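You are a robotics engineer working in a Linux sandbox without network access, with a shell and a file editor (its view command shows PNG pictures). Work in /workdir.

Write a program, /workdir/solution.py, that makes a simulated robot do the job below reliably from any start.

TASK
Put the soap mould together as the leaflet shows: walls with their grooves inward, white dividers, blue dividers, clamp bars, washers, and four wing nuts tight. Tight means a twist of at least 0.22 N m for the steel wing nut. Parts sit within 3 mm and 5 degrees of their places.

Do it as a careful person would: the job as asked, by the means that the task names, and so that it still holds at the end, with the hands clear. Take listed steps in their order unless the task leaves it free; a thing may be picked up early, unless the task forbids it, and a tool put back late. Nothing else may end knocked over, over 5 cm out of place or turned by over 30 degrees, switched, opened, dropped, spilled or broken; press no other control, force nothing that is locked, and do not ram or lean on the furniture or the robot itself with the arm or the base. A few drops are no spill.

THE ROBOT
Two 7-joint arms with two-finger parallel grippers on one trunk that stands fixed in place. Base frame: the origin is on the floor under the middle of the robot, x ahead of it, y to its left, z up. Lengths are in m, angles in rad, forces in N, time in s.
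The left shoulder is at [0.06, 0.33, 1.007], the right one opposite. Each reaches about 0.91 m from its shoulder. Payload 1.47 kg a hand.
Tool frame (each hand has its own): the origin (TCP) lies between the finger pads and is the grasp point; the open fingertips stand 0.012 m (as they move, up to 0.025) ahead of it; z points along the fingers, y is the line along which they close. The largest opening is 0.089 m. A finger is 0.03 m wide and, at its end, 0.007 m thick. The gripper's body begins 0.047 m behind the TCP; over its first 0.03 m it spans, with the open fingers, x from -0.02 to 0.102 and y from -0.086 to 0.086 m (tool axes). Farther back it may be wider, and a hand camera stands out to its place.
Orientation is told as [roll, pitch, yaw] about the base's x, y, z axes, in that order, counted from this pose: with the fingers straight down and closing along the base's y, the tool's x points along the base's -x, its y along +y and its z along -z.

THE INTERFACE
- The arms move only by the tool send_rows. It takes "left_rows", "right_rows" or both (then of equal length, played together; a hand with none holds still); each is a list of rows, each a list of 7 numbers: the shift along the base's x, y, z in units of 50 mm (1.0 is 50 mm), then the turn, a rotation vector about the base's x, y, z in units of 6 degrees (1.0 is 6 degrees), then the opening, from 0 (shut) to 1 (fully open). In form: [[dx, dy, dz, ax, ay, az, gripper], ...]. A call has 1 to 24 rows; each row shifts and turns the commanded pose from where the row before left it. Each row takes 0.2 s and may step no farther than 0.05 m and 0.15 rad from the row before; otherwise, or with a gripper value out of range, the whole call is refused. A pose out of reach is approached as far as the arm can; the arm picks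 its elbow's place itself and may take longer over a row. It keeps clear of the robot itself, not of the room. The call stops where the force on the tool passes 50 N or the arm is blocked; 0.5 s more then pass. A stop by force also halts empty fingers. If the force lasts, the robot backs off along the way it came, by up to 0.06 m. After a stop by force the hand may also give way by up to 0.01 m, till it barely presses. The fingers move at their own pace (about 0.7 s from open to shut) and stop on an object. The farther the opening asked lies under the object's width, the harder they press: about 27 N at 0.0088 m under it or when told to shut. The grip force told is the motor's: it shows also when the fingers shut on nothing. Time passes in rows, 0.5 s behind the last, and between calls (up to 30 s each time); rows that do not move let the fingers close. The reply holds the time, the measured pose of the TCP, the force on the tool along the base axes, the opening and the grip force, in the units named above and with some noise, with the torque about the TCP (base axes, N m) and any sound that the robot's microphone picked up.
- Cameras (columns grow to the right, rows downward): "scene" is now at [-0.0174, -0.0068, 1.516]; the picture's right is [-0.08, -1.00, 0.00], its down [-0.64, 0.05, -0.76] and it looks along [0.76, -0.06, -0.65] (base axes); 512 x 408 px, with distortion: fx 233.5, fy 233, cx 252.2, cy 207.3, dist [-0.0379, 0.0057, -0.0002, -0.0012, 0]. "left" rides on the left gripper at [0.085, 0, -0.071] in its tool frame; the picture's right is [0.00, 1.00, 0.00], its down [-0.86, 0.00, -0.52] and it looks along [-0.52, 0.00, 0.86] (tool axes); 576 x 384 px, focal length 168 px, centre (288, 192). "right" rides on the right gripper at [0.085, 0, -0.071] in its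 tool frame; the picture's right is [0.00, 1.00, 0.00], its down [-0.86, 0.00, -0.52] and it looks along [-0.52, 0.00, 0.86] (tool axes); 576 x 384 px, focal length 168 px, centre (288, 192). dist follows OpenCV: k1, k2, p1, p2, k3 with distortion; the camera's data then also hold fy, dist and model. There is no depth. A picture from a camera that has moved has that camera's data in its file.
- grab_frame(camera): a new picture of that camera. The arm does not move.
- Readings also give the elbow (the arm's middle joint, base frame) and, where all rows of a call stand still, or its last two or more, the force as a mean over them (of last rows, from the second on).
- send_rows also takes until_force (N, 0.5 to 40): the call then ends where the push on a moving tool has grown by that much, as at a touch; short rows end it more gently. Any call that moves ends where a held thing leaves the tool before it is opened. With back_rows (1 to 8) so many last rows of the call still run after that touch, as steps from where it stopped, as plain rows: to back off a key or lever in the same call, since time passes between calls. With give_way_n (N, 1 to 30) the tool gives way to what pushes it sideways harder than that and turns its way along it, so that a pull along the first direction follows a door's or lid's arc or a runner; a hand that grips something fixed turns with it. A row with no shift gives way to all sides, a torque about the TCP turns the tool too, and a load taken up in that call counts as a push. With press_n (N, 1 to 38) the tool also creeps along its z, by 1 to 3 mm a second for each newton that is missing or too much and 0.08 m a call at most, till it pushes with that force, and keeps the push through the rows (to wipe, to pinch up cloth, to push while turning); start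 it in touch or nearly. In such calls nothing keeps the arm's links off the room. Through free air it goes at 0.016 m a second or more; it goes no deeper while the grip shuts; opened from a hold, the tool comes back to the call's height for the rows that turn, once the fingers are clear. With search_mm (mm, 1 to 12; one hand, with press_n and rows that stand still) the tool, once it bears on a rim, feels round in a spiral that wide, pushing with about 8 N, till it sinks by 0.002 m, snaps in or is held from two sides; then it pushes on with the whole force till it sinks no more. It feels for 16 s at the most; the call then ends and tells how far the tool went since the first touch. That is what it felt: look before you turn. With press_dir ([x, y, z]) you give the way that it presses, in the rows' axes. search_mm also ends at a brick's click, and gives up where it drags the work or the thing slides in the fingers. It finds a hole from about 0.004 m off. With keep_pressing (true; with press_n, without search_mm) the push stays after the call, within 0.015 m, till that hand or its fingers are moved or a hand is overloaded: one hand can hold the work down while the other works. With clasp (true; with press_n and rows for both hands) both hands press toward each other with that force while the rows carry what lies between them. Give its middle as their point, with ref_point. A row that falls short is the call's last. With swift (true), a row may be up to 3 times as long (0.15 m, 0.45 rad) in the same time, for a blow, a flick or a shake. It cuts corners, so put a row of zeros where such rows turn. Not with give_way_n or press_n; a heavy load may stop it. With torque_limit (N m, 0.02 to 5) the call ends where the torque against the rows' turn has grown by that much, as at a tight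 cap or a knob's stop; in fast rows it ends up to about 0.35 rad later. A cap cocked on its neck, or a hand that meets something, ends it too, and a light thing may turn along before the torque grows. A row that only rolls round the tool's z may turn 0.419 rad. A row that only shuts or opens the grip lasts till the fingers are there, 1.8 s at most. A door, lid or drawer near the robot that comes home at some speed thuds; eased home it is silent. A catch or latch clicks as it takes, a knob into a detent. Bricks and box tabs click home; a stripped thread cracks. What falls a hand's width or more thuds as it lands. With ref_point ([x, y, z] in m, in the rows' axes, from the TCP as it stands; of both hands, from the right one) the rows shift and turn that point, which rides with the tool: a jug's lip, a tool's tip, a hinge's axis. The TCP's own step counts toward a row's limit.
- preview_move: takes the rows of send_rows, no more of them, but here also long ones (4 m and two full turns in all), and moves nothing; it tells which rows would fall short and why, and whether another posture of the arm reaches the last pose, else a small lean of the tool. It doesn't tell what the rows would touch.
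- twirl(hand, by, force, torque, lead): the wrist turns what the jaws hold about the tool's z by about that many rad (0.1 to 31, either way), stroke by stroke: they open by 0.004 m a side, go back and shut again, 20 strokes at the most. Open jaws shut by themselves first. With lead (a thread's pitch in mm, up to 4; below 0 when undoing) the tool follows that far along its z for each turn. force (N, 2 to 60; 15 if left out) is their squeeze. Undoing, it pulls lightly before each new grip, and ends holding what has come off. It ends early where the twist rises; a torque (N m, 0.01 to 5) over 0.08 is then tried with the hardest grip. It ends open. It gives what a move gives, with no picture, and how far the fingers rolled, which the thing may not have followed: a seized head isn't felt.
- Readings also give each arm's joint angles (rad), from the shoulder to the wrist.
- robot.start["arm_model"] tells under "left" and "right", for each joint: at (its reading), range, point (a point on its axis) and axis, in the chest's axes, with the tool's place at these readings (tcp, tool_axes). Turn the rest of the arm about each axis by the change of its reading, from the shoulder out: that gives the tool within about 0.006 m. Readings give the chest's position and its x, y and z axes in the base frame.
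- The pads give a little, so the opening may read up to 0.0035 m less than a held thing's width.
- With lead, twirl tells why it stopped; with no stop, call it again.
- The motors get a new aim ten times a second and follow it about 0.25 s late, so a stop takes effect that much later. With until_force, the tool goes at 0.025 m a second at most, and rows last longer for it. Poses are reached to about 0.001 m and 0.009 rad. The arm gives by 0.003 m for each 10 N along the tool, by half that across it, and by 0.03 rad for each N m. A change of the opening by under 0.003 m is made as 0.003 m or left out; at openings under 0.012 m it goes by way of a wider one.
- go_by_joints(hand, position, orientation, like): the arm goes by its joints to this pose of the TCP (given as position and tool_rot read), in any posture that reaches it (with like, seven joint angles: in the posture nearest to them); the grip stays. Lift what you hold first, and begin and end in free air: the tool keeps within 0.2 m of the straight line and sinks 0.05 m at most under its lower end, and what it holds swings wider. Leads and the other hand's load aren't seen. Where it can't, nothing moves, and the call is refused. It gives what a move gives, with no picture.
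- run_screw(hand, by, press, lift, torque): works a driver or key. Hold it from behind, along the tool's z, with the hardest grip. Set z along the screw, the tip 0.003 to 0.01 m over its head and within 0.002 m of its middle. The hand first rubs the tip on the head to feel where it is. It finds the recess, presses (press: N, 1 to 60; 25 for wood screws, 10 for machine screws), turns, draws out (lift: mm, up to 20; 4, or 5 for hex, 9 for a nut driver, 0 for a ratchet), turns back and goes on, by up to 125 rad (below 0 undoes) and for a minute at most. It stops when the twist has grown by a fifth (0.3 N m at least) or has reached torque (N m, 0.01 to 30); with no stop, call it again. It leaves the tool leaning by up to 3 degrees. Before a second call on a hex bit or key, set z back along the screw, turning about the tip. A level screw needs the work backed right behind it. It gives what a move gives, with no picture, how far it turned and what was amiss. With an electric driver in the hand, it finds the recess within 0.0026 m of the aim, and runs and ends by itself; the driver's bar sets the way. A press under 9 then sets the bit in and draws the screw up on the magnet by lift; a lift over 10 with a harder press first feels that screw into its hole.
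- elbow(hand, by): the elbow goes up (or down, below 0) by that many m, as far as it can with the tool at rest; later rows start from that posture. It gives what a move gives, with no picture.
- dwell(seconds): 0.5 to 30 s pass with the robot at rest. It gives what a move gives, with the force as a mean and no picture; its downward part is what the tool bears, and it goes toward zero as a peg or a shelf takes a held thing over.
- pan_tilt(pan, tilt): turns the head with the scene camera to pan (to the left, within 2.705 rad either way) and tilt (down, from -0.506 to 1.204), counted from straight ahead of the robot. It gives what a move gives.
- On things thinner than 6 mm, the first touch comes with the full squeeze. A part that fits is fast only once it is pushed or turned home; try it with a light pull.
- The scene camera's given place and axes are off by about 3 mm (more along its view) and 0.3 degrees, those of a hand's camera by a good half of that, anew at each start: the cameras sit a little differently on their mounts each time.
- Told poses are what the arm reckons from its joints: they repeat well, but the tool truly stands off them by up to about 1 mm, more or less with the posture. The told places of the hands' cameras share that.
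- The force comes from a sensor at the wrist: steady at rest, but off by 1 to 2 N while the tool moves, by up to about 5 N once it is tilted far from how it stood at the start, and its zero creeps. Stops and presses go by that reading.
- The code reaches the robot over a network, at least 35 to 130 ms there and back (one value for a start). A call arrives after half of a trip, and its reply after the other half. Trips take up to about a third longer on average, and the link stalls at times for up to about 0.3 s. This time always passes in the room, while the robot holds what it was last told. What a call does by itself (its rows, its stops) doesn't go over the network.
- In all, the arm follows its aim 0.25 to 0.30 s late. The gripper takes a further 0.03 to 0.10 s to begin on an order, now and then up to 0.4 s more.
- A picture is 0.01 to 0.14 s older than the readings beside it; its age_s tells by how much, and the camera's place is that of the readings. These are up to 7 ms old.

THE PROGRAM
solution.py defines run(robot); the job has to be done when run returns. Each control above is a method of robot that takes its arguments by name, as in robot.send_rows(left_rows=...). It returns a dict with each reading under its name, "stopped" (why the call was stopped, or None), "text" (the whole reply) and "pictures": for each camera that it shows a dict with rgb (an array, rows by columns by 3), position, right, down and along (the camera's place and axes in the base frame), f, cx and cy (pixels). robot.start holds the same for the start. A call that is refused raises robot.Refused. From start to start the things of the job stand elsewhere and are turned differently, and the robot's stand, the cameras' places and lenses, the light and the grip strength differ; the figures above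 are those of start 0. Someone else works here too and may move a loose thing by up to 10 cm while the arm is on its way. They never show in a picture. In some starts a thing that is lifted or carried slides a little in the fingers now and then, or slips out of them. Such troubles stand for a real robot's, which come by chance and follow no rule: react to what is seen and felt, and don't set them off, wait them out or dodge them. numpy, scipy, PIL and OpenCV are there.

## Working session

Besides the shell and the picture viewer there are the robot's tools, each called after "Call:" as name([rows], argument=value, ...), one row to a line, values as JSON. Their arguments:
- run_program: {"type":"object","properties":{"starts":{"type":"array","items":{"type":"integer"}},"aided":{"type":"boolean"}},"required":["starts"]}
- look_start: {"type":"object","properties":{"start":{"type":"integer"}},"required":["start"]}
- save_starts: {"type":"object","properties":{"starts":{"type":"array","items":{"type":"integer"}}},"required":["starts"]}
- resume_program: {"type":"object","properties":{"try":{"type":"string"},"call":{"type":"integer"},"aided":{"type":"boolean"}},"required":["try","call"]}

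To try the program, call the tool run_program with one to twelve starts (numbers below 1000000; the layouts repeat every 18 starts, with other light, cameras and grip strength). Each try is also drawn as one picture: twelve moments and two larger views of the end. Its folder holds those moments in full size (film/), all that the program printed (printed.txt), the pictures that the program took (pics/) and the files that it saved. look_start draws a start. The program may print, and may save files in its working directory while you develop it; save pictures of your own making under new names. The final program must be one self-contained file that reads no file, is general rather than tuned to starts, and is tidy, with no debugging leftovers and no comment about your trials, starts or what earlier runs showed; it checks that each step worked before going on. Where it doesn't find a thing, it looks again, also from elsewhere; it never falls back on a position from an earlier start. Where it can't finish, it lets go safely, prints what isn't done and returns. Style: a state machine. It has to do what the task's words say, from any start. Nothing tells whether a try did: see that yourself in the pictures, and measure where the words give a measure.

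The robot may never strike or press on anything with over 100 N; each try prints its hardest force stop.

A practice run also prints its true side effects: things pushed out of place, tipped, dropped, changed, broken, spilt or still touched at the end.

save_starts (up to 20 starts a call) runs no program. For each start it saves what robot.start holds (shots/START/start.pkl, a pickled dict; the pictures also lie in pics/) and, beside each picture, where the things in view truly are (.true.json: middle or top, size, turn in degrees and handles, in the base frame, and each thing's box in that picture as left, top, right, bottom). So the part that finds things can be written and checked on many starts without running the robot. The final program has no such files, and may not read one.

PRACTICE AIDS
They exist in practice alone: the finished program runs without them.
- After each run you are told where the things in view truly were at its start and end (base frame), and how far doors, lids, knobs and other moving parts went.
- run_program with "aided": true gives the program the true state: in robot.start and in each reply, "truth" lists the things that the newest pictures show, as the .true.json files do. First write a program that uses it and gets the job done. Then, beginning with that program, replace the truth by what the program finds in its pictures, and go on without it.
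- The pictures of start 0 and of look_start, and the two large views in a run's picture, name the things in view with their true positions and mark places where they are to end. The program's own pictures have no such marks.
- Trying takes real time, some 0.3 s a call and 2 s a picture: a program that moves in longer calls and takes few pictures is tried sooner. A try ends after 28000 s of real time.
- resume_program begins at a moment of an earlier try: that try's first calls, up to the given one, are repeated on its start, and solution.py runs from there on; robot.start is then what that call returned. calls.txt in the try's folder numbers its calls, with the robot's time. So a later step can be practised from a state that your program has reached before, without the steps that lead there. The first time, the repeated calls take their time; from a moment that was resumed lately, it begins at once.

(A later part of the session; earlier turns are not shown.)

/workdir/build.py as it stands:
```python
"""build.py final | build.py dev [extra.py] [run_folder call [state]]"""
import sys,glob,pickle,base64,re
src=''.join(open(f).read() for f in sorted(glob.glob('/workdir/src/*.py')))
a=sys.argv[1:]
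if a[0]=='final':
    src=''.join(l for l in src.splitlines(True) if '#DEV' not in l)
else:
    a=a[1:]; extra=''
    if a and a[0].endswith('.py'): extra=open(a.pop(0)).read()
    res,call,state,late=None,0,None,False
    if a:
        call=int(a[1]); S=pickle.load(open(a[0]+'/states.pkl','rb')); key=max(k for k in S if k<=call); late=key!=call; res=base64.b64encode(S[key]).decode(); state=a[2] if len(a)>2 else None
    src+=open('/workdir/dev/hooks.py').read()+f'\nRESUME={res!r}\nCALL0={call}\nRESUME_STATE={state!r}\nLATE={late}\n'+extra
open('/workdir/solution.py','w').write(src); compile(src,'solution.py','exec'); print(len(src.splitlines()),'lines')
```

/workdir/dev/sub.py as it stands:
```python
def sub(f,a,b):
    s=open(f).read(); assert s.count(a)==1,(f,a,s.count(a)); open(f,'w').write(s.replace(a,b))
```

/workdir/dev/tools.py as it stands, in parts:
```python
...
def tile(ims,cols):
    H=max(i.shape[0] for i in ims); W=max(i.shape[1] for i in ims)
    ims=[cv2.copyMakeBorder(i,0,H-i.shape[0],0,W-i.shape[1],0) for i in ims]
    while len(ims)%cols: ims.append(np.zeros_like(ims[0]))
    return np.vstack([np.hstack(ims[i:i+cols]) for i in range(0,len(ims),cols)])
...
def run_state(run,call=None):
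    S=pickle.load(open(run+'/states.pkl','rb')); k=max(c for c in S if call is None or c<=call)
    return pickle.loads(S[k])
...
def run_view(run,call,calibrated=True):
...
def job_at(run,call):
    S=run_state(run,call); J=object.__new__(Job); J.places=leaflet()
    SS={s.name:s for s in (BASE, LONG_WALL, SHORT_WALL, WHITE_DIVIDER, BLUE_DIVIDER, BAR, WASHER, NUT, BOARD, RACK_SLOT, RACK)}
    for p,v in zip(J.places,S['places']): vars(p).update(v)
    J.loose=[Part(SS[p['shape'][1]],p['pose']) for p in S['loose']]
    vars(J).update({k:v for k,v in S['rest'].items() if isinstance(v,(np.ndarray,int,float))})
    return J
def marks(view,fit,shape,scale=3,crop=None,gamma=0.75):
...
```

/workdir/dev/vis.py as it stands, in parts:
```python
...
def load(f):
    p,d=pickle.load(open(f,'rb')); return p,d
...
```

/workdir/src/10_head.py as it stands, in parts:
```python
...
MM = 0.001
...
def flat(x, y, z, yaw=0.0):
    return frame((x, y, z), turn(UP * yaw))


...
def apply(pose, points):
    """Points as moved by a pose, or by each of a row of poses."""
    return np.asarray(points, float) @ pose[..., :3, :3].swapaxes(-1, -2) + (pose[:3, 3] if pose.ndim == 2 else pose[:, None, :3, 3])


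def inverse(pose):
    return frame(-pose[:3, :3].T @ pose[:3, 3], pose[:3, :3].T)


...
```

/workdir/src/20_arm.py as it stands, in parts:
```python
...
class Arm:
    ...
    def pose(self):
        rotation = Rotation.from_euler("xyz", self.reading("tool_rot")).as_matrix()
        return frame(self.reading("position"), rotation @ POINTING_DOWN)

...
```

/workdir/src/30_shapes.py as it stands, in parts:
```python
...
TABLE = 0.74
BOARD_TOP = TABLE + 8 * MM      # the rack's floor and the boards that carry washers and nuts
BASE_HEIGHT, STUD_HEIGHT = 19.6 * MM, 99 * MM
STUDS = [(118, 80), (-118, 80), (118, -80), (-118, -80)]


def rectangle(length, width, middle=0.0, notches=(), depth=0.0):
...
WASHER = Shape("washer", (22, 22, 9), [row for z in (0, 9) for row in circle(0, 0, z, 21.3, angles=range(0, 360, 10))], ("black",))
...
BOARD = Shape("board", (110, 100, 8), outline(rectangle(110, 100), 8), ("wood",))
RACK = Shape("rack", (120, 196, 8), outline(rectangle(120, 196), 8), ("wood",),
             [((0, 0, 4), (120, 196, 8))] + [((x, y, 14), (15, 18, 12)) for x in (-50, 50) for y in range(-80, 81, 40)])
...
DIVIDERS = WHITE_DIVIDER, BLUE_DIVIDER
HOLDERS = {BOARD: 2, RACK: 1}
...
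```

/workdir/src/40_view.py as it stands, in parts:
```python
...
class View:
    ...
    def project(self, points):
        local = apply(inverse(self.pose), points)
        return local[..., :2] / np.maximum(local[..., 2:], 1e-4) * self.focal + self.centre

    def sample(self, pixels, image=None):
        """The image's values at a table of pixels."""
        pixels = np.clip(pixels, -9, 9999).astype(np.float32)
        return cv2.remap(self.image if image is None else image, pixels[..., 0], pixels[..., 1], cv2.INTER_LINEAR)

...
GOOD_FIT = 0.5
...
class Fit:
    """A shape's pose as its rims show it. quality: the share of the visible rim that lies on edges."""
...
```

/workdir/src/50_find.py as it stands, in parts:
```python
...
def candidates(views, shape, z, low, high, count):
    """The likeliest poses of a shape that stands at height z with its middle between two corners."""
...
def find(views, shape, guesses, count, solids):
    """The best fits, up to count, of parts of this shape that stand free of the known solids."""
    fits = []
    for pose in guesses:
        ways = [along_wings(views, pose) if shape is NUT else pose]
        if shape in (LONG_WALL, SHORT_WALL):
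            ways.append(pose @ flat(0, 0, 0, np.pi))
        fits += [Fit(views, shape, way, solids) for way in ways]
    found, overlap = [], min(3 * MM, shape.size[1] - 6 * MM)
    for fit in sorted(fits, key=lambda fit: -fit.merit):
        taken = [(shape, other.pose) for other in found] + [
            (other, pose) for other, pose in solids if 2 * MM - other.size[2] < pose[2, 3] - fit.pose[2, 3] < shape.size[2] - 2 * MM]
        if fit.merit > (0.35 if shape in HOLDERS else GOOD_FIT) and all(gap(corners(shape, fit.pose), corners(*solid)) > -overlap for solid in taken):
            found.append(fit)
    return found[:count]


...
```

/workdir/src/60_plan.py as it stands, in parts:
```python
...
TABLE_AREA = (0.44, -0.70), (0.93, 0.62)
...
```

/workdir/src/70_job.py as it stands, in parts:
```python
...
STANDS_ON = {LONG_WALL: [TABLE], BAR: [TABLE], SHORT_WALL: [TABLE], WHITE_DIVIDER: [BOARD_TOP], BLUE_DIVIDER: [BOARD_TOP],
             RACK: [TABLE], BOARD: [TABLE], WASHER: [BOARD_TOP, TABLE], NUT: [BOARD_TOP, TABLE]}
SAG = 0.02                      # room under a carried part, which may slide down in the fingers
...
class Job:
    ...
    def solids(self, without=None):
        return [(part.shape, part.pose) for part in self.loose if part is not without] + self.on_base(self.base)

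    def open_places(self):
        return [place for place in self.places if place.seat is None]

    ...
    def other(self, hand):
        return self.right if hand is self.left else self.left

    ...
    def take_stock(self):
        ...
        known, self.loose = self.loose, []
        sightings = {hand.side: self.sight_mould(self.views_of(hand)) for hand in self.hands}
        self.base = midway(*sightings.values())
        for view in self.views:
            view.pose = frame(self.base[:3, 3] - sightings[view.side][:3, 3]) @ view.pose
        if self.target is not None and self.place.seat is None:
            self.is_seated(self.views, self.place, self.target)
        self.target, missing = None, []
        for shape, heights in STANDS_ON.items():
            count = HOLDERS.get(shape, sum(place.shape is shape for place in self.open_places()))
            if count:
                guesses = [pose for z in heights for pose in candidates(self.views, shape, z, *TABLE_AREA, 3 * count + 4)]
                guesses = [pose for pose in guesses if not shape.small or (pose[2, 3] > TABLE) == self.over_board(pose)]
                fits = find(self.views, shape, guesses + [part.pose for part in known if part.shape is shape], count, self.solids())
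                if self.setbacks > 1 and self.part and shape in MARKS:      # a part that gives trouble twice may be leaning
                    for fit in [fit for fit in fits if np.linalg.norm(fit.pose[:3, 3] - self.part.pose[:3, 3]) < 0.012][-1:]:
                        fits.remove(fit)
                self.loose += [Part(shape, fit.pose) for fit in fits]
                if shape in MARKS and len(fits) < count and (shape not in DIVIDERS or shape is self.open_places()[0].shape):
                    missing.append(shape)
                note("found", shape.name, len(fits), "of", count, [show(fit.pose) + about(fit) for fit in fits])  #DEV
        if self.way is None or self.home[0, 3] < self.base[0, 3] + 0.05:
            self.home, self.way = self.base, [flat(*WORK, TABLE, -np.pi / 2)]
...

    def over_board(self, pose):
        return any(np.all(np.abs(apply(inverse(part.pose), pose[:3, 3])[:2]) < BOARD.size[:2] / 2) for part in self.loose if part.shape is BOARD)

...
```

```bash
cd /workdir && cat /tmp/pl.py; cat dev/tools.py; cat dev/drop.py
```

```text
exec(open('/workdir/dev/tools.py').read())
class H(Arm):
    def __init__(s,side): s.side=side; s.outward=1 if side=='left' else -1
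n=d=0
for run in sorted(glob.glob('runs/01[89]_*')+glob.glob('runs/020_*')):
    for k,b in pickle.load(open(run+'/states.pkl','rb')).items():
        S=pickle.loads(b)
        if S['state']!='pick' or S['rest']['place'] is None: continue
        J=job_at(run,k); J.hands=[H('left'),H('right')]
        part=J.loose[S['rest']['part'][1]]; place=J.places[S['rest']['place'][1]]
        p=J.plan_for(part,place); o=S['rest']['plan'][1]; n+=1
        if p is None or abs(p.cost-o['cost'])>0.01 or p.opening!=o['opening']: d+=1; print(run,k,place.name,round(o['cost'],1),o['opening'],p and (round(p.cost,1),p.opening))
print(n,d)
import glob,pickle,json,os,sys
_src=''.join(open(f).read() for f in sorted(glob.glob('/workdir/src/*.py')))
exec(compile(_src,'src','exec'),globals())
np.set_printoptions(precision=2,suppress=True,linewidth=180)
SH={'mould base':'BASE','long mould wall':'LONG_WALL','short mould wall':'SHORT_WALL','long white divider':'WHITE_DIVIDER','short blue divider':'BLUE_DIVIDER','clamp bar':'BAR','thick washer':'WASHER'}
def truth(start):
    T={}
    for f in glob.glob(f'/workdir/shots/{start%18}/pics/*.true.json'):
        for t in json.load(open(f))['things']: T[(t['name'],tuple(t['centre']))]=t
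    return [(globals()[SH[t['name']]],flat(*t['centre'][:2],t['foot_top_z'][0],t['yaw']*DEG)) for t in T.values() if SH.get(t['name']) in globals()]
def overlay(view,items,scale=3,solids=(),crop=None,gamma=0.75):
    im=np.uint8(255*(np.clip(view.image,0,255)[...,::-1]/255)**gamma)
    im=cv2.resize(im,None,fx=scale,fy=scale,interpolation=cv2.INTER_CUBIC)
    for shape,pose in items:
        P=apply(pose,shape.points); seen=view.sees(P,[s for s in solids if s[1] is not pose])
        for uv in view.project(P[seen]) if seen.any() else []:
            cv2.circle(im,tuple(np.int32(np.round(((uv+0.5)*scale-0.5)*8))),8,(255,0,255),-1,cv2.LINE_AA,3)
    if crop: im=im[crop[1]*scale:crop[3]*scale,crop[0]*scale:crop[2]*scale]
    return im
def show(pose): return f'({pose[0,3]*1000:.1f},{pose[1,3]*1000:.1f},{pose[2,3]*1000:.1f} yaw {heading(pose)/DEG:.2f} tilt {np.arccos(min(1,pose[2,2]))/DEG:.2f})'
def tile(ims,cols):
    H=max(i.shape[0] for i in ims); W=max(i.shape[1] for i in ims)
    ims=[cv2.copyMakeBorder(i,0,H-i.shape[0],0,W-i.shape[1],0) for i in ims]
    while len(ims)%cols: ims.append(np.zeros_like(ims[0]))
    return np.vstack([np.hstack(ims[i:i+cols]) for i in range(0,len(ims),cols)])
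CALL0=0
def note(*a): print(*a)
def trace(*a): pass
def brief(p):
    r = Rotation.from_matrix(p[:3, :3]).as_rotvec() / DEG
    return f"<{p[0,3]*1000:.1f},{p[1,3]*1000:.1f},{p[2,3]*1000:.1f} r {r[0]:.1f},{r[1]:.1f},{r[2]:.2f}>"
def about(f): return f" m={f.merit:.2f} n={f.count}"
def run_pics(run):
    import re
    return [(int(m[1]),m[2],float(m[3])) for m in re.finditer(r'pic (\d+) (\w+) ([-\d.e]+)',open(run+'/log.txt').read())]
def run_state(run,call=None):
    S=pickle.load(open(run+'/states.pkl','rb')); k=max(c for c in S if call is None or c<=call)
    return pickle.loads(S[k])
def run_file(run,call):
    files=sorted((f for f in glob.glob(f'{run}/pics/*.png') if not os.path.basename(f).startswith('000')),key=lambda f:int(os.path.basename(f).split('_')[0]))
    P=run_pics(run); files=files[-len(P):]
    return files[[n for n,_,_ in P].index(call)]
def run_view(run,call,calibrated=True):
    for n,side,w in run_pics(run):
        if n==call:
            f=run_file(run,call); assert side in f
            p=json.load(open(f[:-3]+'json')); p['rgb']=cv2.imread(f)[...,::-1]
            C=run_state(run)['hands'][side=='right']['correction'] if calibrated else np.eye(4)
            first=next(n for n,s,_ in run_pics(run) if s==side)
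            W=run_state(run)['hands'][side=='right'].get('white')
            if W is None: W=white_point({'rgb':cv2.imread(run_file(run,first))[...,::-1]})
            return View(p,w,side,C,W)
def job_at(run,call):
    S=run_state(run,call); J=object.__new__(Job); J.places=leaflet()
    SS={s.name:s for s in (BASE, LONG_WALL, SHORT_WALL, WHITE_DIVIDER, BLUE_DIVIDER, BAR, WASHER, NUT, BOARD, RACK_SLOT, RACK)}
    for p,v in zip(J.places,S['places']): vars(p).update(v)
    J.loose=[Part(SS[p['shape'][1]],p['pose']) for p in S['loose']]
    vars(J).update({k:v for k,v in S['rest'].items() if isinstance(v,(np.ndarray,int,float))})
    return J
def marks(view,fit,shape,scale=3,crop=None,gamma=0.75):
    im=overlay(view,[],scale,gamma=gamma)
    for r in fit.rims[:1]:
        o,s=r.edges(0.6)
        for uv,a,b,h in zip(r.pixels,o,s,r.hue):
            c=(0,255,0) if abs(a)<0.9 and b>0.25 and h>0.3 else (255,0,0) if h<=0.3 else (0,0,255)
            cv2.circle(im,tuple(np.int32(np.round(((uv+0.5)*scale-0.5)*8))),12,c,-1,cv2.LINE_AA,3)
    if crop: im=im[crop[1]*scale:crop[3]*scale,crop[0]*scale:crop[2]*scale]
    return im
def run_truth(run): return pickle.load(open(run+'/truth.pkl','rb'))
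def hand_pose(readings,side):
    return frame(readings[side+'_position'],Rotation.from_euler('xyz',readings[side+'_tool_rot']).as_matrix()@POINTING_DOWN)
def fallen_note(*a): pass
# dev only: lets go of some carried large parts at a random point of their way; stops at the first small part
_insert = Job.insert
_dropped = set()
def _drop_insert(self):
    if self.part.shape.small: raise SystemExit
    index = self.places.index(self.place)
    R = np.random.default_rng([SEED, index, _seed[0]])
    if index in _dropped or R.uniform() > SHARE or index < FIRST:
        return _insert(self)
    _dropped.add(index)
    hand, place = self.hand, self.place
    nominal = min(place.poses, key=lambda pose: abs(wrap(heading(self.base @ pose) - heading(self.plan.target))))
    pose = raised(self.base @ nominal, place.entry - nominal[2, 3] + SAG)
    goal = pose @ inverse(self.held)
    path = hand.arch(goal, FREE_AIR + goal[2, 3] - pose[2, 3], 0.03)
    k = int(R.integers(0, len(path) - 1))
    rows = hand.rows(path[:k + 3])
    for row in rows[k:]: row[6] = (self.plan.width + 0.012) / FULL_OPENING
    note("DROP", self.place.name, "row", k, "of", len(path), show(path[k]))
    for first in range(0, len(rows), 24):
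        self.link.call("send_rows", **{hand.side + "_rows": rows[first:first + 24]})
    hand.aim, hand.opening = hand.pose, self.plan.width + 0.012
    raise Trouble("dropped on purpose")
_drop_insert.__name__ = "insert"
Job.insert = _drop_insert
_seed = [0]
def run(robot):
    _seed[0] = int(abs(robot.start["left_position"][0] * 1e4 + robot.start["right_position"][1] * 1e6))
    try: Job(robot).run()
    except SystemExit: print("stopped at the first small part")
```

```bash
cd /workdir && cat /tmp/rk.py; python - <<'E'
import json,glob
for s in range(0,6):
    T={}
    for f in glob.glob(f'shots/{s}/pics/*.true.json'):
        for t in json.load(open(f))['things']: T[(t['name'],tuple(t['centre']))]=t
    print(s,[(t['name'],t['centre'],t['size'],t.get('yaw')) for t in T.values() if 'divider' in t['name'] or 'rack' in t['name'] or 'tray' in t['name'] or 'board' in t['name']])
    if s==0: print(set(t['name'] for t in T.values()))
E
```

```text
exec(open('dev/tools.py').read())
R={}
for run in sorted(glob.glob('runs/030*')):
    V=[run_view(run,p[0]) for p in run_pics(run)[:12]]
    S=pickle.load(open(run+'/states.pkl','rb')); k=min(k for k in S if pickle.loads(S[k])['loose'])
    J=job_at(run,k)
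    D=[p.pose for p in J.loose if p.shape in DIVIDERS]
    g=flat(*np.mean([d[:2,3] for d in D],axis=0),TABLE,heading(D[0]))
    for w in (116,118,120,122):
        for l in (192,194,196,198,200):
            sh=Shape("rack", (w,l, 8), outline(rectangle(w,l), 8), ("wood",),[((0, 0, 4), (w,l, 8))] + [((x, y, 14), (14, 19, 12)) for x in (-50, 50) for y in range(-80, 81, 40)])
            R.setdefault(('rack',w,l),[]).append(Fit(V,sh,g,J.solids()).merit)
    for p in J.loose:
        if p.shape is BOARD:
            for w in (108,110,112,114):
                for l in (94,96,98,100):
                    sh=Shape("b",(w,l,8),outline(rectangle(w,l),8),("wood",))
                    R.setdefault(('board'+str(p.pose[1,3]>0),w,l),[]).append(Fit(V,sh,p.pose,J.solids(without=p)).merit)
for n in sorted({k[0] for k in R}):
    print([(k,round(float(np.mean(v)),2),round(float(min(v)),2)) for k,v in sorted(R.items(),key=lambda kv:-np.mean(kv[1])) if k[0]==n][:4])
0 [('long white divider', [0.754, -0.291, 0.775], [0.194, 0.004, 0.055], -20.0), ('long white divider', [0.74, -0.329, 0.775], [0.194, 0.004, 0.055], -20.0), ('short blue divider', [0.727, -0.366, 0.775], [0.148, 0.004, 0.055], -20.0), ('short blue divider', [0.713, -0.404, 0.775], [0.148, 0.004, 0.055], -20.0), ('short blue divider', [0.7, -0.442, 0.775], [0.148, 0.004, 0.055], -20.0)]
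{'thick washer', 'short mould wall', 'long mould wall', 'long white divider', 'short blue divider', 'clamp bar', 'mould base'}
1 [('long white divider', [0.789, -0.307, 0.775], [0.194, 0.004, 0.055], -35.0), ('long white divider', [0.766, -0.339, 0.775], [0.194, 0.004, 0.055], -35.0), ('short blue divider', [0.743, -0.372, 0.775], [0.148, 0.004, 0.055], -35.0), ('short blue divider', [0.72, -0.405, 0.775], [0.148, 0.004, 0.055], -35.0), ('short blue divider', [0.697, -0.437, 0.775], [0.148, 0.004, 0.055], -35.0)]
2 [('long white divider', [0.783, -0.306, 0.775], [0.194, 0.004, 0.055], -18.0), ('long white divider', [0.77, -0.344, 0.775], [0.194, 0.004, 0.055], -18.0), ('short blue divider', [0.758, -0.382, 0.775], [0.148, 0.004, 0.055], -18.0), ('short blue divider', [0.745, -0.42, 0.775], [0.148, 0.004, 0.055], -18.0), ('short blue divider', [0.733, -0.458, 0.775], [0.148, 0.004, 0.055], -18.0)]
3 [('long white divider', [0.745, -0.264, 0.775], [0.194, 0.004, 0.055], -3.0), ('long white divider', [0.743, -0.304, 0.775], [0.194, 0.004, 0.055], -3.0), ('short blue divider', [0.741, -0.344, 0.775], [0.148, 0.004, 0.055], -3.0), ('short blue divider', [0.739, -0.384, 0.775], [0.148, 0.004, 0.055], -3.0), ('short blue divider', [0.737, -0.424, 0.775], [0.148, 0.004, 0.055], -3.0)]
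4 [('long white divider', [0.732, -0.299, 0.775], [0.194, 0.004, 0.055], 27.0), ('long white divider', [0.75, -0.335, 0.775], [0.194, 0.004, 0.055], 27.0), ('short blue divider', [0.768, -0.371, 0.775], [0.148, 0.004, 0.055], 27.0), ('short blue divider', [0.786, -0.406, 0.775], [0.148, 0.004, 0.055], 27.0), ('short blue divider', [0.803, -0.442, 0.775], [0.148, 0.004, 0.055], 27.0)]
5 [('long white divider', [0.774, -0.291, 0.775], [0.194, 0.004, 0.055], -16.0), ('long white divider', [0.763, -0.33, 0.775], [0.194, 0.004, 0.055], -16.0), ('short blue divider', [0.752, -0.368, 0.775], [0.148, 0.004, 0.055], -16.0), ('short blue divider', [0.741, -0.406, 0.775], [0.148, 0.004, 0.055], -16.0), ('short blue divider', [0.73, -0.445, 0.775], [0.148, 0.004, 0.055], -16.0)]
```

```bash
cd /workdir && python - <<'E'
exec(open('dev/sub.py').read())
sub('src/70_job.py','''             RACK: [TABLE], BOARD: [TABLE], WASHER''','''             BOARD: [TABLE], RACK: [TABLE], WASHER''')
sub('src/70_job.py','''        for shape, heights in STANDS_ON.items():
            count = HOLDERS.get(shape, sum(place.shape is shape for place in self.open_places()))
            if count:
                guesses = [pose for z in heights for pose in candidates(self.views, shape, z, *TABLE_AREA, 3 * count + 4)]
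                guesses = [pose for pose in guesses if not shape.small or (pose[2, 3] > TABLE) == self.over_board(pose)]
                fits = find(self.views, shape, guesses + [part.pose for part in known if part.shape is shape], count, self.solids())
''','''        for shape in STANDS_ON:
            count = HOLDERS.get(shape, sum(place.shape is shape for place in self.open_places()))
            if count:
                guesses = self.guesses(shape, count) + [part.pose for part in known if part.shape is shape]
                fits = find(self.views, shape, guesses, count, self.solids())
''')
sub('src/70_job.py','''    def over_board(self, pose):
''','''    def guesses(self, shape, count):
        """Rough poses for things of a shape. The dividers hide their rack, but tell where it stands."""
        racked = [part.pose for part in self.loose if part.shape in DIVIDERS]
        if shape is RACK and racked:
            poses = [racked[0] @ flat(0, slot * MM, TABLE - BOARD_TOP) for slot in RACK_SLOTS]
            return [pose for pose in poses if all(abs(apply(inverse(pose), other[:3, 3])[1]) < RACK.size[1] / 2 for other in racked)]
        poses = [pose for z in STANDS_ON[shape] for pose in candidates(self.views, shape, z, *TABLE_AREA, 3 * count + 4)]
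        return [pose for pose in poses if not shape.small or (pose[2, 3] > TABLE) == self.over_board(pose)]

    def over_board(self, pose):
''')
sub('src/30_shapes.py','for y in range(-80, 81, 40)])','for y in RACK_SLOTS])')
sub('src/30_shapes.py','STUDS = [(118, 80), (-118, 80), (118, -80), (-118, -80)]\n','STUDS = [(118, 80), (-118, 80), (118, -80), (-118, -80)]\nRACK_SLOTS = range(-80, 81, 40)\n')
sub('src/50_find.py','(0.35 if shape in HOLDERS else GOOD_FIT)','(0.15 if shape in HOLDERS else GOOD_FIT)')
E
export OMP_NUM_THREADS=1 && time python /tmp/surv.py 030_start67 030_start68 030_start69 030_start70 030_start71 030_start72 019_start48 019_start50 020_start54 020_start57 020_start60 020_start63 2>&1 | cut -c1-260
```

```text
030_start67 long w:0.85 clamp :0.87 short :0.9 white :0.89 blue d:0.97 board:0.78 rack:0.58 washer:0.89 wing n:0.95
030_start68 long w:0.82 clamp :0.95 short :0.83 white :0.88 blue d:0.89 board:0.79 rack:0.66 washer:0.85 wing n:0.86
030_start69 long w:0.8 clamp :0.85 short :0.94 white :0.81 blue d:0.8 board:0.68 rack:0.55 washer:0.92 wing n:0.84
030_start70 long w:0.86 clamp :0.82 short :0.94 white :0.73 blue d:0.92 board:0.69 rack:0.59 washer:0.86 wing n:0.9
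030_start71 long w:0.84 clamp :0.9 short :0.84 white :0.79 blue d:0.75 board:0.73 rack:0.54 washer:0.74 wing n:0.77
030_start72 long w:0.9 clamp :0.88 short :0.89 white :0.85 blue d:0.89 board:0.73 rack:0.56 washer:0.95 wing n:0.81
019_start48 long w:0.88 clamp :0.95 short :0.86 white :0.85 blue d:0.86 board:0.8 rack:0.68 washer:0.87 wing n:0.9
019_start50 long w:0.93 clamp :0.91 short :0.91 white :0.85 blue d:0.84 board:0.77 rack:0.64 washer:0.94 wing n:0.85
020_start54 long w:0.85 clamp :0.92 short :0.83 white :0.86 blue d:0.9 board:0.79 rack:0.66 washer:0.84 wing n:0.92
020_start57 long w:0.94 clamp :0.96 short :0.92 white :0.84 blue d:0.94 board:0.83 rack:0.7 washer:0.95 wing n:0.96
020_start60 long w:0.85 clamp :0.89 short :0.84 white :0.85 blue d:0.86 board:0.82 rack:0.6 washer:0.87 wing n:0.94
020_start63 long w:0.87 clamp :0.9 short :0.87 white :0.87 blue d:0.92 board:0.76 rack:0.53 washer:0.87 wing n:0.9
real	3m34.367s
user	6m35.222s
sys	0m4.664s
```

```bash
cd /workdir && python build.py dev
```

```text
1889 lines
```

Call:
run_program(starts=[73,74,75,76,77,78])

```text
start 73: the program ran to its end; ended at 1984 s after 1013 calls; force stops 0; side effects: none; picture: runs/031_start73/film.png
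truly, at the start (base frame, m): mould base middle [0.756, -0.034, 0.789], turned -100.0 degrees; long mould wall middle [0.738, 0.165, 0.762], turned 178.0 degrees; short mould wall middle [0.687, 0.272, 0.762], turned -175.0 degrees; clamp bar middle [0.52, -0.001, 0.747], turned -82.0 degrees; long mould wall middle [0.73, 0.217, 0.762], turned 176.0 degrees; short mould wall middle [0.866, 0.318, 0.762], turned 160.0 degrees; clamp bar middle [0.593, 0.003, 0.747], turned -90.0 degrees; long white divider middle [0.789, -0.307, 0.775], turned -35.0 degrees; long white divider middle [0.766, -0.339, 0.775], turned -35.0 degrees; short blue divider middle [0.743, -0.372, 0.775], turned -35.0 degrees; short blue divider middle [0.72, -0.405, 0.775], turned -35.0 degrees; short blue divider middle [0.697, -0.437, 0.775], turned -35.0 degrees; thick washer middle [0.495, 0.332, 0.752], turned -94.0 degrees; thick washer middle [0.553, 0.328, 0.752], turned -94.0 degrees; thick washer middle [0.491, 0.273, 0.752], turned -94.0 degrees; thick washer middle [0.549, 0.268, 0.752], turned -94.0 degrees
truly, at the end (base frame, m): mould base middle [0.754, -0.033, 0.789], turned -100.0 degrees; long mould wall middle [0.675, -0.018, 0.782], turned -100.0 degrees; short mould wall middle [0.737, -0.131, 0.782], turned -10.0 degrees; clamp bar middle [0.733, -0.148, 0.812], turned 170.0 degrees; long mould wall middle [0.833, -0.046, 0.782], turned 80.0 degrees; short mould wall middle [0.771, 0.066, 0.782], turned 170.0 degrees; clamp bar middle [0.775, 0.084, 0.812], turned 170.0 degrees; long white divider middle [0.778, -0.036, 0.787], turned 80.0 degrees; long white divider middle [0.731, -0.028, 0.787], turned 80.0 degrees; short blue divider middle [0.747, -0.079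, 0.787], turned -10.0 degrees; short blue divider middle [0.762, 0.016, 0.787], turned -10.0 degrees; short blue divider middle [0.754, -0.032, 0.787], turned -10.0 degrees; thick washer middle [0.853, 0.07, 0.824], turned -135.0 degrees; thick washer middle [0.812, -0.162, 0.824], turned -135.0 degrees; thick washer middle [0.697, 0.097, 0.824], turned -134.0 degrees; thick washer middle [0.655, -0.134, 0.824], turned -164.0 degrees
Setback: the clamp bar is not where it was.
Setback: the long wall did not come up.
Setback: the blue divider is not where it was.
Setback: the blue divider is not where it was.
The mould is together and its four wing nuts are tight.

start 74: the program ran to its end; ended at 1703 s after 944 calls; force stops 0; side effects: none; picture: runs/031_start74/film.png
truly, at the start (base frame, m): mould base middle [0.759, -0.052, 0.789], turned -88.0 degrees; long mould wall middle [0.61, 0.153, 0.762], turned 176.0 degrees; short mould wall middle [0.748, 0.279, 0.762], turned 175.0 degrees; clamp bar middle [0.498, -0.121, 0.747], turned -92.0 degrees; long mould wall middle [0.739, 0.205, 0.762], turned -178.0 degrees; short mould wall middle [0.717, 0.361, 0.762], turned -160.0 degrees; clamp bar middle [0.574, -0.095, 0.747], turned -85.0 degrees; long white divider middle [0.783, -0.306, 0.775], turned -18.0 degrees; long white divider middle [0.77, -0.344, 0.775], turned -18.0 degrees; short blue divider middle [0.758, -0.382, 0.775], turned -18.0 degrees; short blue divider middle [0.746, -0.42, 0.775], turned -18.0 degrees; short blue divider middle [0.733, -0.458, 0.775], turned -18.0 degrees; thick washer middle [0.49, 0.29, 0.752], turned -94.0 degrees; thick washer middle [0.548, 0.286, 0.752], turned -94.0 degrees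; thick washer middle [0.486, 0.23, 0.752], turned -94.0 degrees; thick washer middle [0.544, 0.226, 0.752], turned -94.0 degrees
truly, at the end (base frame, m): mould base middle [0.756, -0.054, 0.789], turned -88.0 degrees; long mould wall middle [0.836, -0.05, 0.782], turned 92.0 degrees; short mould wall middle [0.76, -0.153, 0.782], turned 2.0 degrees; clamp bar middle [0.751, 0.065, 0.812], turned -178.0 degrees; long mould wall middle [0.676, -0.056, 0.782], turned -88.0 degrees; short mould wall middle [0.754, 0.047, 0.782], turned -178.0 degrees; clamp bar middle [0.761, -0.172, 0.812], turned -178.0 degrees; long white divider middle [0.733, -0.054, 0.787], turned 92.0 degrees; long white divider middle [0.781, -0.052, 0.787], turned 92.0 degrees; short blue divider middle [0.758, -0.101, 0.787], turned 2.0 degrees; short blue divider middle [0.755, -0.005, 0.787], turned 2.0 degrees; short blue divider middle [0.757, -0.053, 0.787], turned 2.0 degrees; thick washer middle [0.68, -0.174, 0.824], turned -152.0 degrees; thick washer middle [0.831, 0.067, 0.824], turned -123.0 degrees; thick washer middle [0.839, -0.169, 0.824], turned -124.0 degrees; thick washer middle [0.672, 0.061, 0.824], turned -122.0 degrees
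Setback: the clamp bar is not where it was.
Setback: the short wall did not come up.
The mould is together and its four wing nuts are tight.

start 75: the program ran to its end; ended at 1611 s after 862 calls; force stops 0; side effects: none; picture: runs/031_start75/film.png
truly, at the start (base frame, m): mould base middle [0.742, -0.047, 0.789], turned -90.0 degrees; long mould wall middle [0.727, 0.161, 0.762], turned 176.0 degrees; short mould wall middle [0.731, 0.271, 0.762], turned 179.0 degrees; clamp bar middle [0.49, 0.004, 0.747], turned -94.0 degrees; long mould wall middle [0.655, 0.218, 0.762], turned 176.0 degrees; short mould wall middle [0.867, 0.323, 0.762], turned -169.0 degrees; clamp bar middle [0.568, -0.019, 0.747], turned -88.0 degrees; long white divider middle [0.745, -0.264, 0.775], turned -3.0 degrees; long white divider middle [0.743, -0.304, 0.775], turned -3.0 degrees; short blue divider middle [0.741, -0.344, 0.775], turned -3.0 degrees; short blue divider middle [0.739, -0.384, 0.775], turned -3.0 degrees; short blue divider middle [0.737, -0.424, 0.775], turned -3.0 degrees; thick washer middle [0.528, 0.343, 0.752], turned -76.0 degrees; thick washer middle [0.584, 0.358, 0.752], turned -76.0 degrees; thick washer middle [0.542, 0.285, 0.752], turned -76.0 degrees; thick washer middle [0.599, 0.299, 0.752], turned -76.0 degrees
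truly, at the end (base frame, m): mould base middle [0.74, -0.045, 0.789], turned -89.0 degrees; long mould wall middle [0.659, -0.046, 0.782], turned -89.0 degrees; short mould wall middle [0.741, -0.145, 0.782], turned 0.0 degrees; clamp bar middle [0.738, 0.073, 0.812], turned -179.0 degrees; long mould wall middle [0.82, -0.044, 0.782], turned 91.0 degrees; short mould wall middle [0.74, 0.055, 0.782], turned -180.0 degrees; clamp bar middle [0.74, -0.164, 0.812], turned -179.0 degrees; long white divider middle [0.716, -0.045, 0.787], turned 90.0 degrees; long white divider middle [0.764, -0.044, 0.787], turned 90.0 degrees; short blue divider middle [0.74, -0.045, 0.787], turned 0.0 degrees; short blue divider middle [0.74, 0.003, 0.787], turned 0.0 degrees; short blue divider middle [0.74, -0.093, 0.787], turned 0.0 degrees; thick washer middle [0.82, -0.162, 0.824], turned -98.0 degrees; thick washer middle [0.818, 0.074, 0.824], turned -104.0 degrees; thick washer middle [0.658, 0.073, 0.824], turned -103.0 degrees; thick washer middle [0.661, -0.163, 0.824], turned -123.0 degrees
Setback: the clamp bar is not where it was.
The mould is together and its four wing nuts are tight.

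start 76: the program ran to its end; ended at 1560 s after 823 calls; force stops 0; side effects: none; picture: runs/031_start76/film.png
truly, at the start (base frame, m): mould base middle [0.735, -0.053, 0.789], turned -83.0 degrees; long mould wall middle [0.709, 0.139, 0.762], turned -177.0 degrees; short mould wall middle [0.742, 0.272, 0.762], turned 180.0 degrees; clamp bar middle [0.51, -0.065, 0.747], turned -77.0 degrees; long mould wall middle [0.76, 0.218, 0.762], turned -176.0 degrees; short mould wall middle [0.753, 0.358, 0.762], turned -175.0 degrees; clamp bar middle [0.582, -0.05, 0.747], turned -90.0 degrees; long white divider middle [0.732, -0.299, 0.775], turned 27.0 degrees; long white divider middle [0.75, -0.335, 0.775], turned 27.0 degrees; short blue divider middle [0.768, -0.371, 0.775], turned 27.0 degrees; short blue divider middle [0.786, -0.406, 0.775], turned 27.0 degrees; short blue divider middle [0.803, -0.442, 0.775], turned 27.0 degrees; thick washer middle [0.517, 0.337, 0.752], turned -96.0 degrees; thick washer middle [0.575, 0.33, 0.752], turned -96.0 degrees; thick washer middle [0.511, 0.277, 0.752], turned -96.0 degrees; thick washer middle [0.568, 0.271, 0.752], turned -96.0 degrees
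truly, at the end (base frame, m): mould base middle [0.734, -0.053, 0.789], turned -83.0 degrees; long mould wall middle [0.655, -0.062, 0.782], turned -83.0 degrees; short mould wall middle [0.723, 0.047, 0.782], turned -173.0 degrees; clamp bar middle [0.75, -0.17, 0.812], turned -173.0 degrees; long mould wall middle [0.814, -0.043, 0.782], turned 97.0 degrees; short mould wall middle [0.748, -0.151, 0.783], turned 7.0 degrees; clamp bar middle [0.72, 0.063, 0.812], turned -173.0 degrees; long white divider middle [0.759, -0.05, 0.787], turned 97.0 degrees; long white divider middle [0.711, -0.055, 0.787], turned 97.0 degrees; short blue divider middle [0.729, -0.004, 0.787], turned 7.0 degrees; short blue divider middle [0.735, -0.052, 0.787], turned 7.0 degrees; short blue divider middle [0.741, -0.1, 0.787], turned 7.0 degrees; thick washer middle [0.799, 0.073, 0.824], turned -120.0 degrees; thick washer middle [0.828, -0.16, 0.824], turned -120.0 degrees; thick washer middle [0.64, 0.054, 0.824], turned -120.0 degrees; thick washer middle [0.67, -0.18, 0.824], turned -150.0 degrees
The mould is together and its four wing nuts are tight.

start 77: the program ran to its end; ended at 1765 s after 925 calls; force stops 0; side effects: none; picture: runs/031_start77/film.png
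truly, at the start (base frame, m): mould base middle [0.765, -0.021, 0.789], turned -91.0 degrees; long mould wall middle [0.684, 0.165, 0.762], turned -176.0 degrees; short mould wall middle [0.737, 0.26, 0.762], turned 172.0 degrees; clamp bar middle [0.501, 0.023, 0.747], turned -98.0 degrees; long mould wall middle [0.71, 0.213, 0.762], turned 180.0 degrees; short mould wall middle [0.665, 0.32, 0.762], turned 165.0 degrees; clamp bar middle [0.585, -0.055, 0.747], turned -91.0 degrees; long white divider middle [0.774, -0.291, 0.775], turned -16.0 degrees; long white divider middle [0.763, -0.329, 0.775], turned -16.0 degrees; short blue divider middle [0.752, -0.368, 0.775], turned -16.0 degrees; short blue divider middle [0.741, -0.406, 0.775], turned -16.0 degrees; short blue divider middle [0.73, -0.445, 0.775], turned -16.0 degrees; thick washer middle [0.476, 0.327, 0.752], turned -92.0 degrees; thick washer middle [0.534, 0.325, 0.752], turned -92.0 degrees; thick washer middle [0.474, 0.267, 0.752], turned -92.0 degrees; thick washer middle [0.532, 0.265, 0.752], turned -92.0 degrees
truly, at the end (base frame, m): mould base middle [0.766, -0.023, 0.789], turned -90.0 degrees; long mould wall middle [0.686, -0.022, 0.782], turned -90.0 degrees; short mould wall middle [0.766, -0.122, 0.782], turned 0.0 degrees; clamp bar middle [0.766, -0.14, 0.812], turned 180.0 degrees; long mould wall middle [0.847, -0.022, 0.782], turned 90.0 degrees; short mould wall middle [0.766, 0.078, 0.782], turned 180.0 degrees; clamp bar middle [0.767, 0.095, 0.812], turned 180.0 degrees; long white divider middle [0.741, -0.022, 0.787], turned 90.0 degrees; long white divider middle [0.789, -0.022, 0.787], turned 90.0 degrees; short blue divider middle [0.766, -0.07, 0.787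], turned 0.0 degrees; short blue divider middle [0.765, 0.026, 0.787], turned 0.0 degrees; short blue divider middle [0.765, -0.022, 0.787], turned 0.0 degrees; thick washer middle [0.846, 0.095, 0.824], turned -123.0 degrees; thick washer middle [0.685, -0.14, 0.824], turned -152.0 degrees; thick washer middle [0.845, -0.141, 0.824], turned -126.0 degrees; thick washer middle [0.686, 0.095, 0.824], turned -122.0 degrees
Setback: the right short wall does not sit right.
The mould is together and its four wing nuts are tight.

start 78: the program ran to its end; ended at 1555 s after 817 calls; force stops 0; side effects: none; picture: runs/031_start78/film.png
truly, at the start (base frame, m): mould base middle [0.753, -0.052, 0.789], turned -84.0 degrees; long mould wall middle [0.655, 0.167, 0.762], turned -177.0 degrees; short mould wall middle [0.833, 0.267, 0.762], turned -179.0 degrees; clamp bar middle [0.482, -0.04, 0.747], turned -88.0 degrees; long mould wall middle [0.725, 0.225, 0.762], turned 179.0 degrees; short mould wall middle [0.786, 0.367, 0.762], turned 163.0 degrees; clamp bar middle [0.582, -0.023, 0.747], turned -83.0 degrees; long white divider middle [0.745, -0.31, 0.775], turned -16.0 degrees; long white divider middle [0.734, -0.349, 0.775], turned -16.0 degrees; short blue divider middle [0.723, -0.387, 0.775], turned -16.0 degrees; short blue divider middle [0.712, -0.426, 0.775], turned -16.0 degrees; short blue divider middle [0.702, -0.464, 0.775], turned -16.0 degrees; thick washer middle [0.562, 0.376, 0.752], turned -74.0 degrees; thick washer middle [0.618, 0.392, 0.752], turned -74.0 degrees; thick washer middle [0.579, 0.318, 0.752], turned -74.0 degrees; thick washer middle [0.635, 0.335, 0.752], turned -74.0 degrees
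truly, at the end (base frame, m): mould base middle [0.75, -0.05, 0.789], turned -84.0 degrees; long mould wall middle [0.671, -0.058, 0.782], turned -84.0 degrees; short mould wall middle [0.742, 0.049, 0.783], turned -174.0 degrees; clamp bar middle [0.763, -0.167, 0.812], turned -174.0 degrees; long mould wall middle [0.831, -0.042, 0.782], turned 96.0 degrees; short mould wall middle [0.762, -0.15, 0.782], turned 6.0 degrees; clamp bar middle [0.739, 0.067, 0.812], turned -174.0 degrees; long white divider middle [0.728, -0.053, 0.787], turned 96.0 degrees; long white divider middle [0.775, -0.048, 0.787], turned 96.0 degrees; short blue divider middle [0.756, -0.098, 0.787], turned 6.0 degrees; short blue divider middle [0.746, -0.002, 0.787], turned 6.0 degrees; short blue divider middle [0.751, -0.05, 0.787], turned 6.0 degrees; thick washer middle [0.683, -0.176, 0.824], turned -120.0 degrees; thick washer middle [0.659, 0.06, 0.824], turned -92.0 degrees; thick washer middle [0.818, 0.075, 0.824], turned -92.0 degrees; thick washer middle [0.842, -0.159, 0.824], turned -92.0 degrees
The mould is together and its four wing nuts are tight.
```

```bash
cd /workdir && for s in 73 74 75 77; do echo "== $s"; grep -n -B9 -A3 TROUBLE runs/031_start$s/log.txt | grep -v "pic \|STATE" | cut -c1-230; done
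```

```text
== 73
40-[47 88s] found wing nut 4 of 4 ['(574.3,-233.8,748.0 98.00) m=0.97 n=279', '(537.4,-281.3,748.0 98.00) m=0.95 n=285', '(491.7,-245.5,748.0 98.00) m=0.93 n=229', '(528.5,-198.0,748.0 98.00) m=0.93 n=279']
42-[47 88s] way ['(755.2,-34.0,740.0 -100.31)', '(581.0,0.0,740.0 -90.00)', '(523.0,-5.0,740.0 -90.00)'] [0.0, 0.0, 1.0, 1.0, 0.0, 0.0] 0.01
44-[47 88s] pick clamp bar (592.4,3.3,740.0 90.25) right grip <0.0,0.0,28.0 r 180.0,-0.0,0.00> to (500.0,-470.0,740.0 -90.00) 4.6 0.045
46-[49 121s]   seen <0.0,0.2,0.0 r 0.0,0.0,0.09>  m=0.92 n=96
48-[51 123s]   seen <0.9,-3.9,0.0 r 0.0,0.0,-0.39>  m=0.04 n=96
49:[51 123s] TROUBLE the clamp bar is not where it was
--
176-[172 402s] pick long wall (729.2,217.3,740.0 176.32) left grip <0.0,0.0,37.0 r 0.0,180.0,0.00> to (607.6,-5.3,759.6 89.65) 2.3 0.033
178-[174 405s]   seen <-0.2,-0.4,0.0 r 0.0,0.0,0.01>  m=0.97 n=149
180-[176 407s]   seen <-0.0,0.3,0.0 r 0.0,0.0,-0.06>  m=0.95 n=132
181-[178 411s]   gripped 0.0199 <-0.1,0.1,-0.3 r -0.2,-0.1,0.20> [-0.3, -0.3, -0.2]
182-[179 413s]   stop: stopped in row 8 (left hand): the held thing left the tool; the commanded pose is now the measured one
183:[179 413s] TROUBLE the long wall did not come up
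186-[186 424s] untwist right [0.562, -0.33, -0.773, 2.091, -0.236, 1.302, -0.12] [-0.319, -0.225, -0.003, 2.098, 0.0, 1.272, -0.328] <0.3,-0.1,0.6 r 0.1,-0.1,-0.27>
--
377-[366 756s] mould (528.1,-4.5,740.0 -90.45) moved <0.1,0.7,0.0 r 0.0,0.0,-0.10>  m=0.73 n=1217
378-[366 756s]   seated left blue divider <0.2,-0.4,-0.2 r -0.0,-0.0,0.16>  m=0.67 n=108
381-[366 756s] pick blue divider (742.4,-371.3,748.0 144.86) right grip <0.0,0.0,49.0 r 0.0,180.0,0.00> to (527.7,-52.5,759.6 179.55) 2.2 0.017
383-[368 760s]   seen <-1.5,0.6,0.0 r 0.0,0.0,-0.17>  m=0.70 n=54
385-[370 762s]   seen <0.6,-0.2,0.0 r 0.0,0.0,0.15>  m=0.28 n=54
386:[370 762s] TROUBLE the blue divider is not where it was
--
413-[400 799s] found wing nut 4 of 4 ['(574.3,-233.6,748.0 98.00) m=0.98 n=279', '(537.6,-280.9,748.0 98.00) m=0.97 n=288', '(491.8,-245.4,748.0 96.00) m=0.95 n=232', '(528.5,-198.0,748.0 98.00) m=0.95 n=283']
417-[400 799s] pick blue divider (742.7,-371.4,748.0 144.81) right grip <0.0,0.0,49.0 r 0.0,180.0,0.00> to (527.3,-52.3,759.6 179.57) 2.2 0.017
419-[402 828s]   seen <-0.7,0.5,0.0 r 0.0,0.0,0.06>  m=0.70 n=54
421-[404 831s]   seen <0.0,0.5,0.0 r 0.0,0.0,-0.22>  m=0.31 n=54
422:[404 831s] TROUBLE the blue divider is not where it was
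== 74
53-[60 137s]   seen <-1.3,1.7,0.0 r 0.0,0.0,-0.15>  m=0.92 n=96
55-[60 137s] way ['(760.0,-52.7,740.0 -88.23)', '(523.0,-25.0,740.0 -90.00)'] [0.0, 0.0, 1.0, 0.0, 0.0, 0.0] 0.0197
57-[60 137s] pick clamp bar (498.6,-121.1,740.0 87.52) right grip <0.0,0.0,28.0 r 180.0,-0.0,0.00> to (580.0,-530.0,740.0 -90.00) 4.6 0.045
59-[63 145s]   seen <0.8,-0.1,0.0 r 0.0,0.0,0.09>  m=0.87 n=96
61-[65 147s]   seen <-1.5,2.0,0.0 r 0.0,0.0,2.07>  m=0.00 n=96
62:[65 147s] TROUBLE the clamp bar is not where it was
--
188-[186 392s] pick short wall (748.4,278.6,740.0 174.90) left grip <0.0,0.0,37.0 r 0.0,180.0,0.00> to (526.8,-127.0,759.6 0.23) 4.8 0.025
190-[188 396s]   seen <0.7,1.1,0.0 r 0.0,0.0,-0.14>  m=0.96 n=74
192-[190 398s]   seen <-0.0,-0.3,0.0 r 0.0,0.0,0.01>  m=0.86 n=74
193-[192 402s]   gripped 0.012 <0.1,0.6,0.1 r 0.1,-0.1,0.08> [-0.2, -0.8, 0.1]
194-[193 404s]   stop: stopped in row 8 (left hand): the held thing left the tool; the commanded pose is now the measured one
195:[193 404s] TROUBLE the short wall did not come up
== 75
57-[64 141s] way ['(742.3,-47.1,740.0 -89.52)', '(523.0,-10.0,740.0 -90.00)'] [0.0, 0.0, 1.0, 0.0, 0.0, 0.0] 0.02
59-[66 145s] untwist right [0.349, 0.082, -0.796, 2.025, 0.072, 1.056, 1.089] [-0.234, 0.063, -0.201, 2.019, 0.021, 1.058, 1.127] <0.1,-0.0,0.1 r 0.1,-0.1,0.06>
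60-[66 145s] pick clamp bar (489.5,4.6,740.0 85.70) right grip <0.0,0.0,28.0 r 180.0,-0.0,0.00> to (580.0,-530.0,740.0 -90.00) 4.1 0.045
62-[69 151s]   seen <-0.3,0.5,0.0 r 0.0,0.0,0.07>  m=0.98 n=96
64-[71 153s]   seen <-0.7,0.6,0.0 r 0.0,0.0,-1.04>  m=0.00 n=96
65:[71 153s] TROUBLE the clamp bar is not where it was
== 77
143-[151 308s]   hover <2.6,0.8,46.8 r -0.1,-0.1,0.14> [-0.3, -0.1, -0.3]
144-[152 312s]   down stopped in row 13 (left hand): the force on the tool changed by as much as was asked; the commanded pose now lies on the row's line, as far along as the tool got <2.8,0.2,19.3 r -0.1,-0.3,0.02> [-0.5, -0.1, 0
149-[160 323s] mould (530.2,-19.5,740.0 -89.37) moved <0.4,0.9,0.0 r 0.0,0.0,-0.03>  m=0.84 n=620
150-[160 323s]   seated right short wall <-0.0,0.8,0.1 r -0.0,-0.1,0.59>  m=0.45 n=116
151:[160 323s] TROUBLE the right short wall does not sit right
```

```bash
cd /workdir && cat > /tmp/c1.py <<'E'
exec(open('dev/tools.py').read())
ims=[]
for run,c,n in (('runs/031_start73',49,51),('runs/031_start74',63,65),('runs/031_start75',69,71),('runs/031_start73',368,370)):
    S=run_state(run,c); J=job_at(run,c); part=J.loose[S['rest']['part'][1]]
    v=run_view(run,n)
    f=Fit([v],part.shape,part.pose,J.solids(without=part))
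    own=v.sample(v.project(apply(part.pose,part.shape.points-2*MM*part.shape.outward))[None])[0]
    print(run,v.white,f.merit,np.median(own,axis=0),np.median(own,axis=0)/v.white)
    ims.append(marks(v,f,part.shape,scale=2,crop=(100,0,476,330),gamma=1))
cv2.imwrite('/tmp/a.png',tile(ims,2))
E
python /tmp/c1.py
```

```text
runs/031_start73 [0.94 0.88 0.73] 0.03076923076923077 [76.03 53.41 28.48] [80.93 60.36 38.83]
runs/031_start74 [0.99 0.99 0.89] 0.0 [64.32 95.83 64.63] [64.72 96.41 72.54]
runs/031_start75 [0.97 0.92 0.74] 0.0 [ 78.37 109.5   66.6 ] [ 80.82 119.66  90.07]
runs/031_start73 [0.94 0.88 0.73] 0.2755102040816326 [ 77.03  87.06 108.86] [ 82.    98.39 148.45]
```

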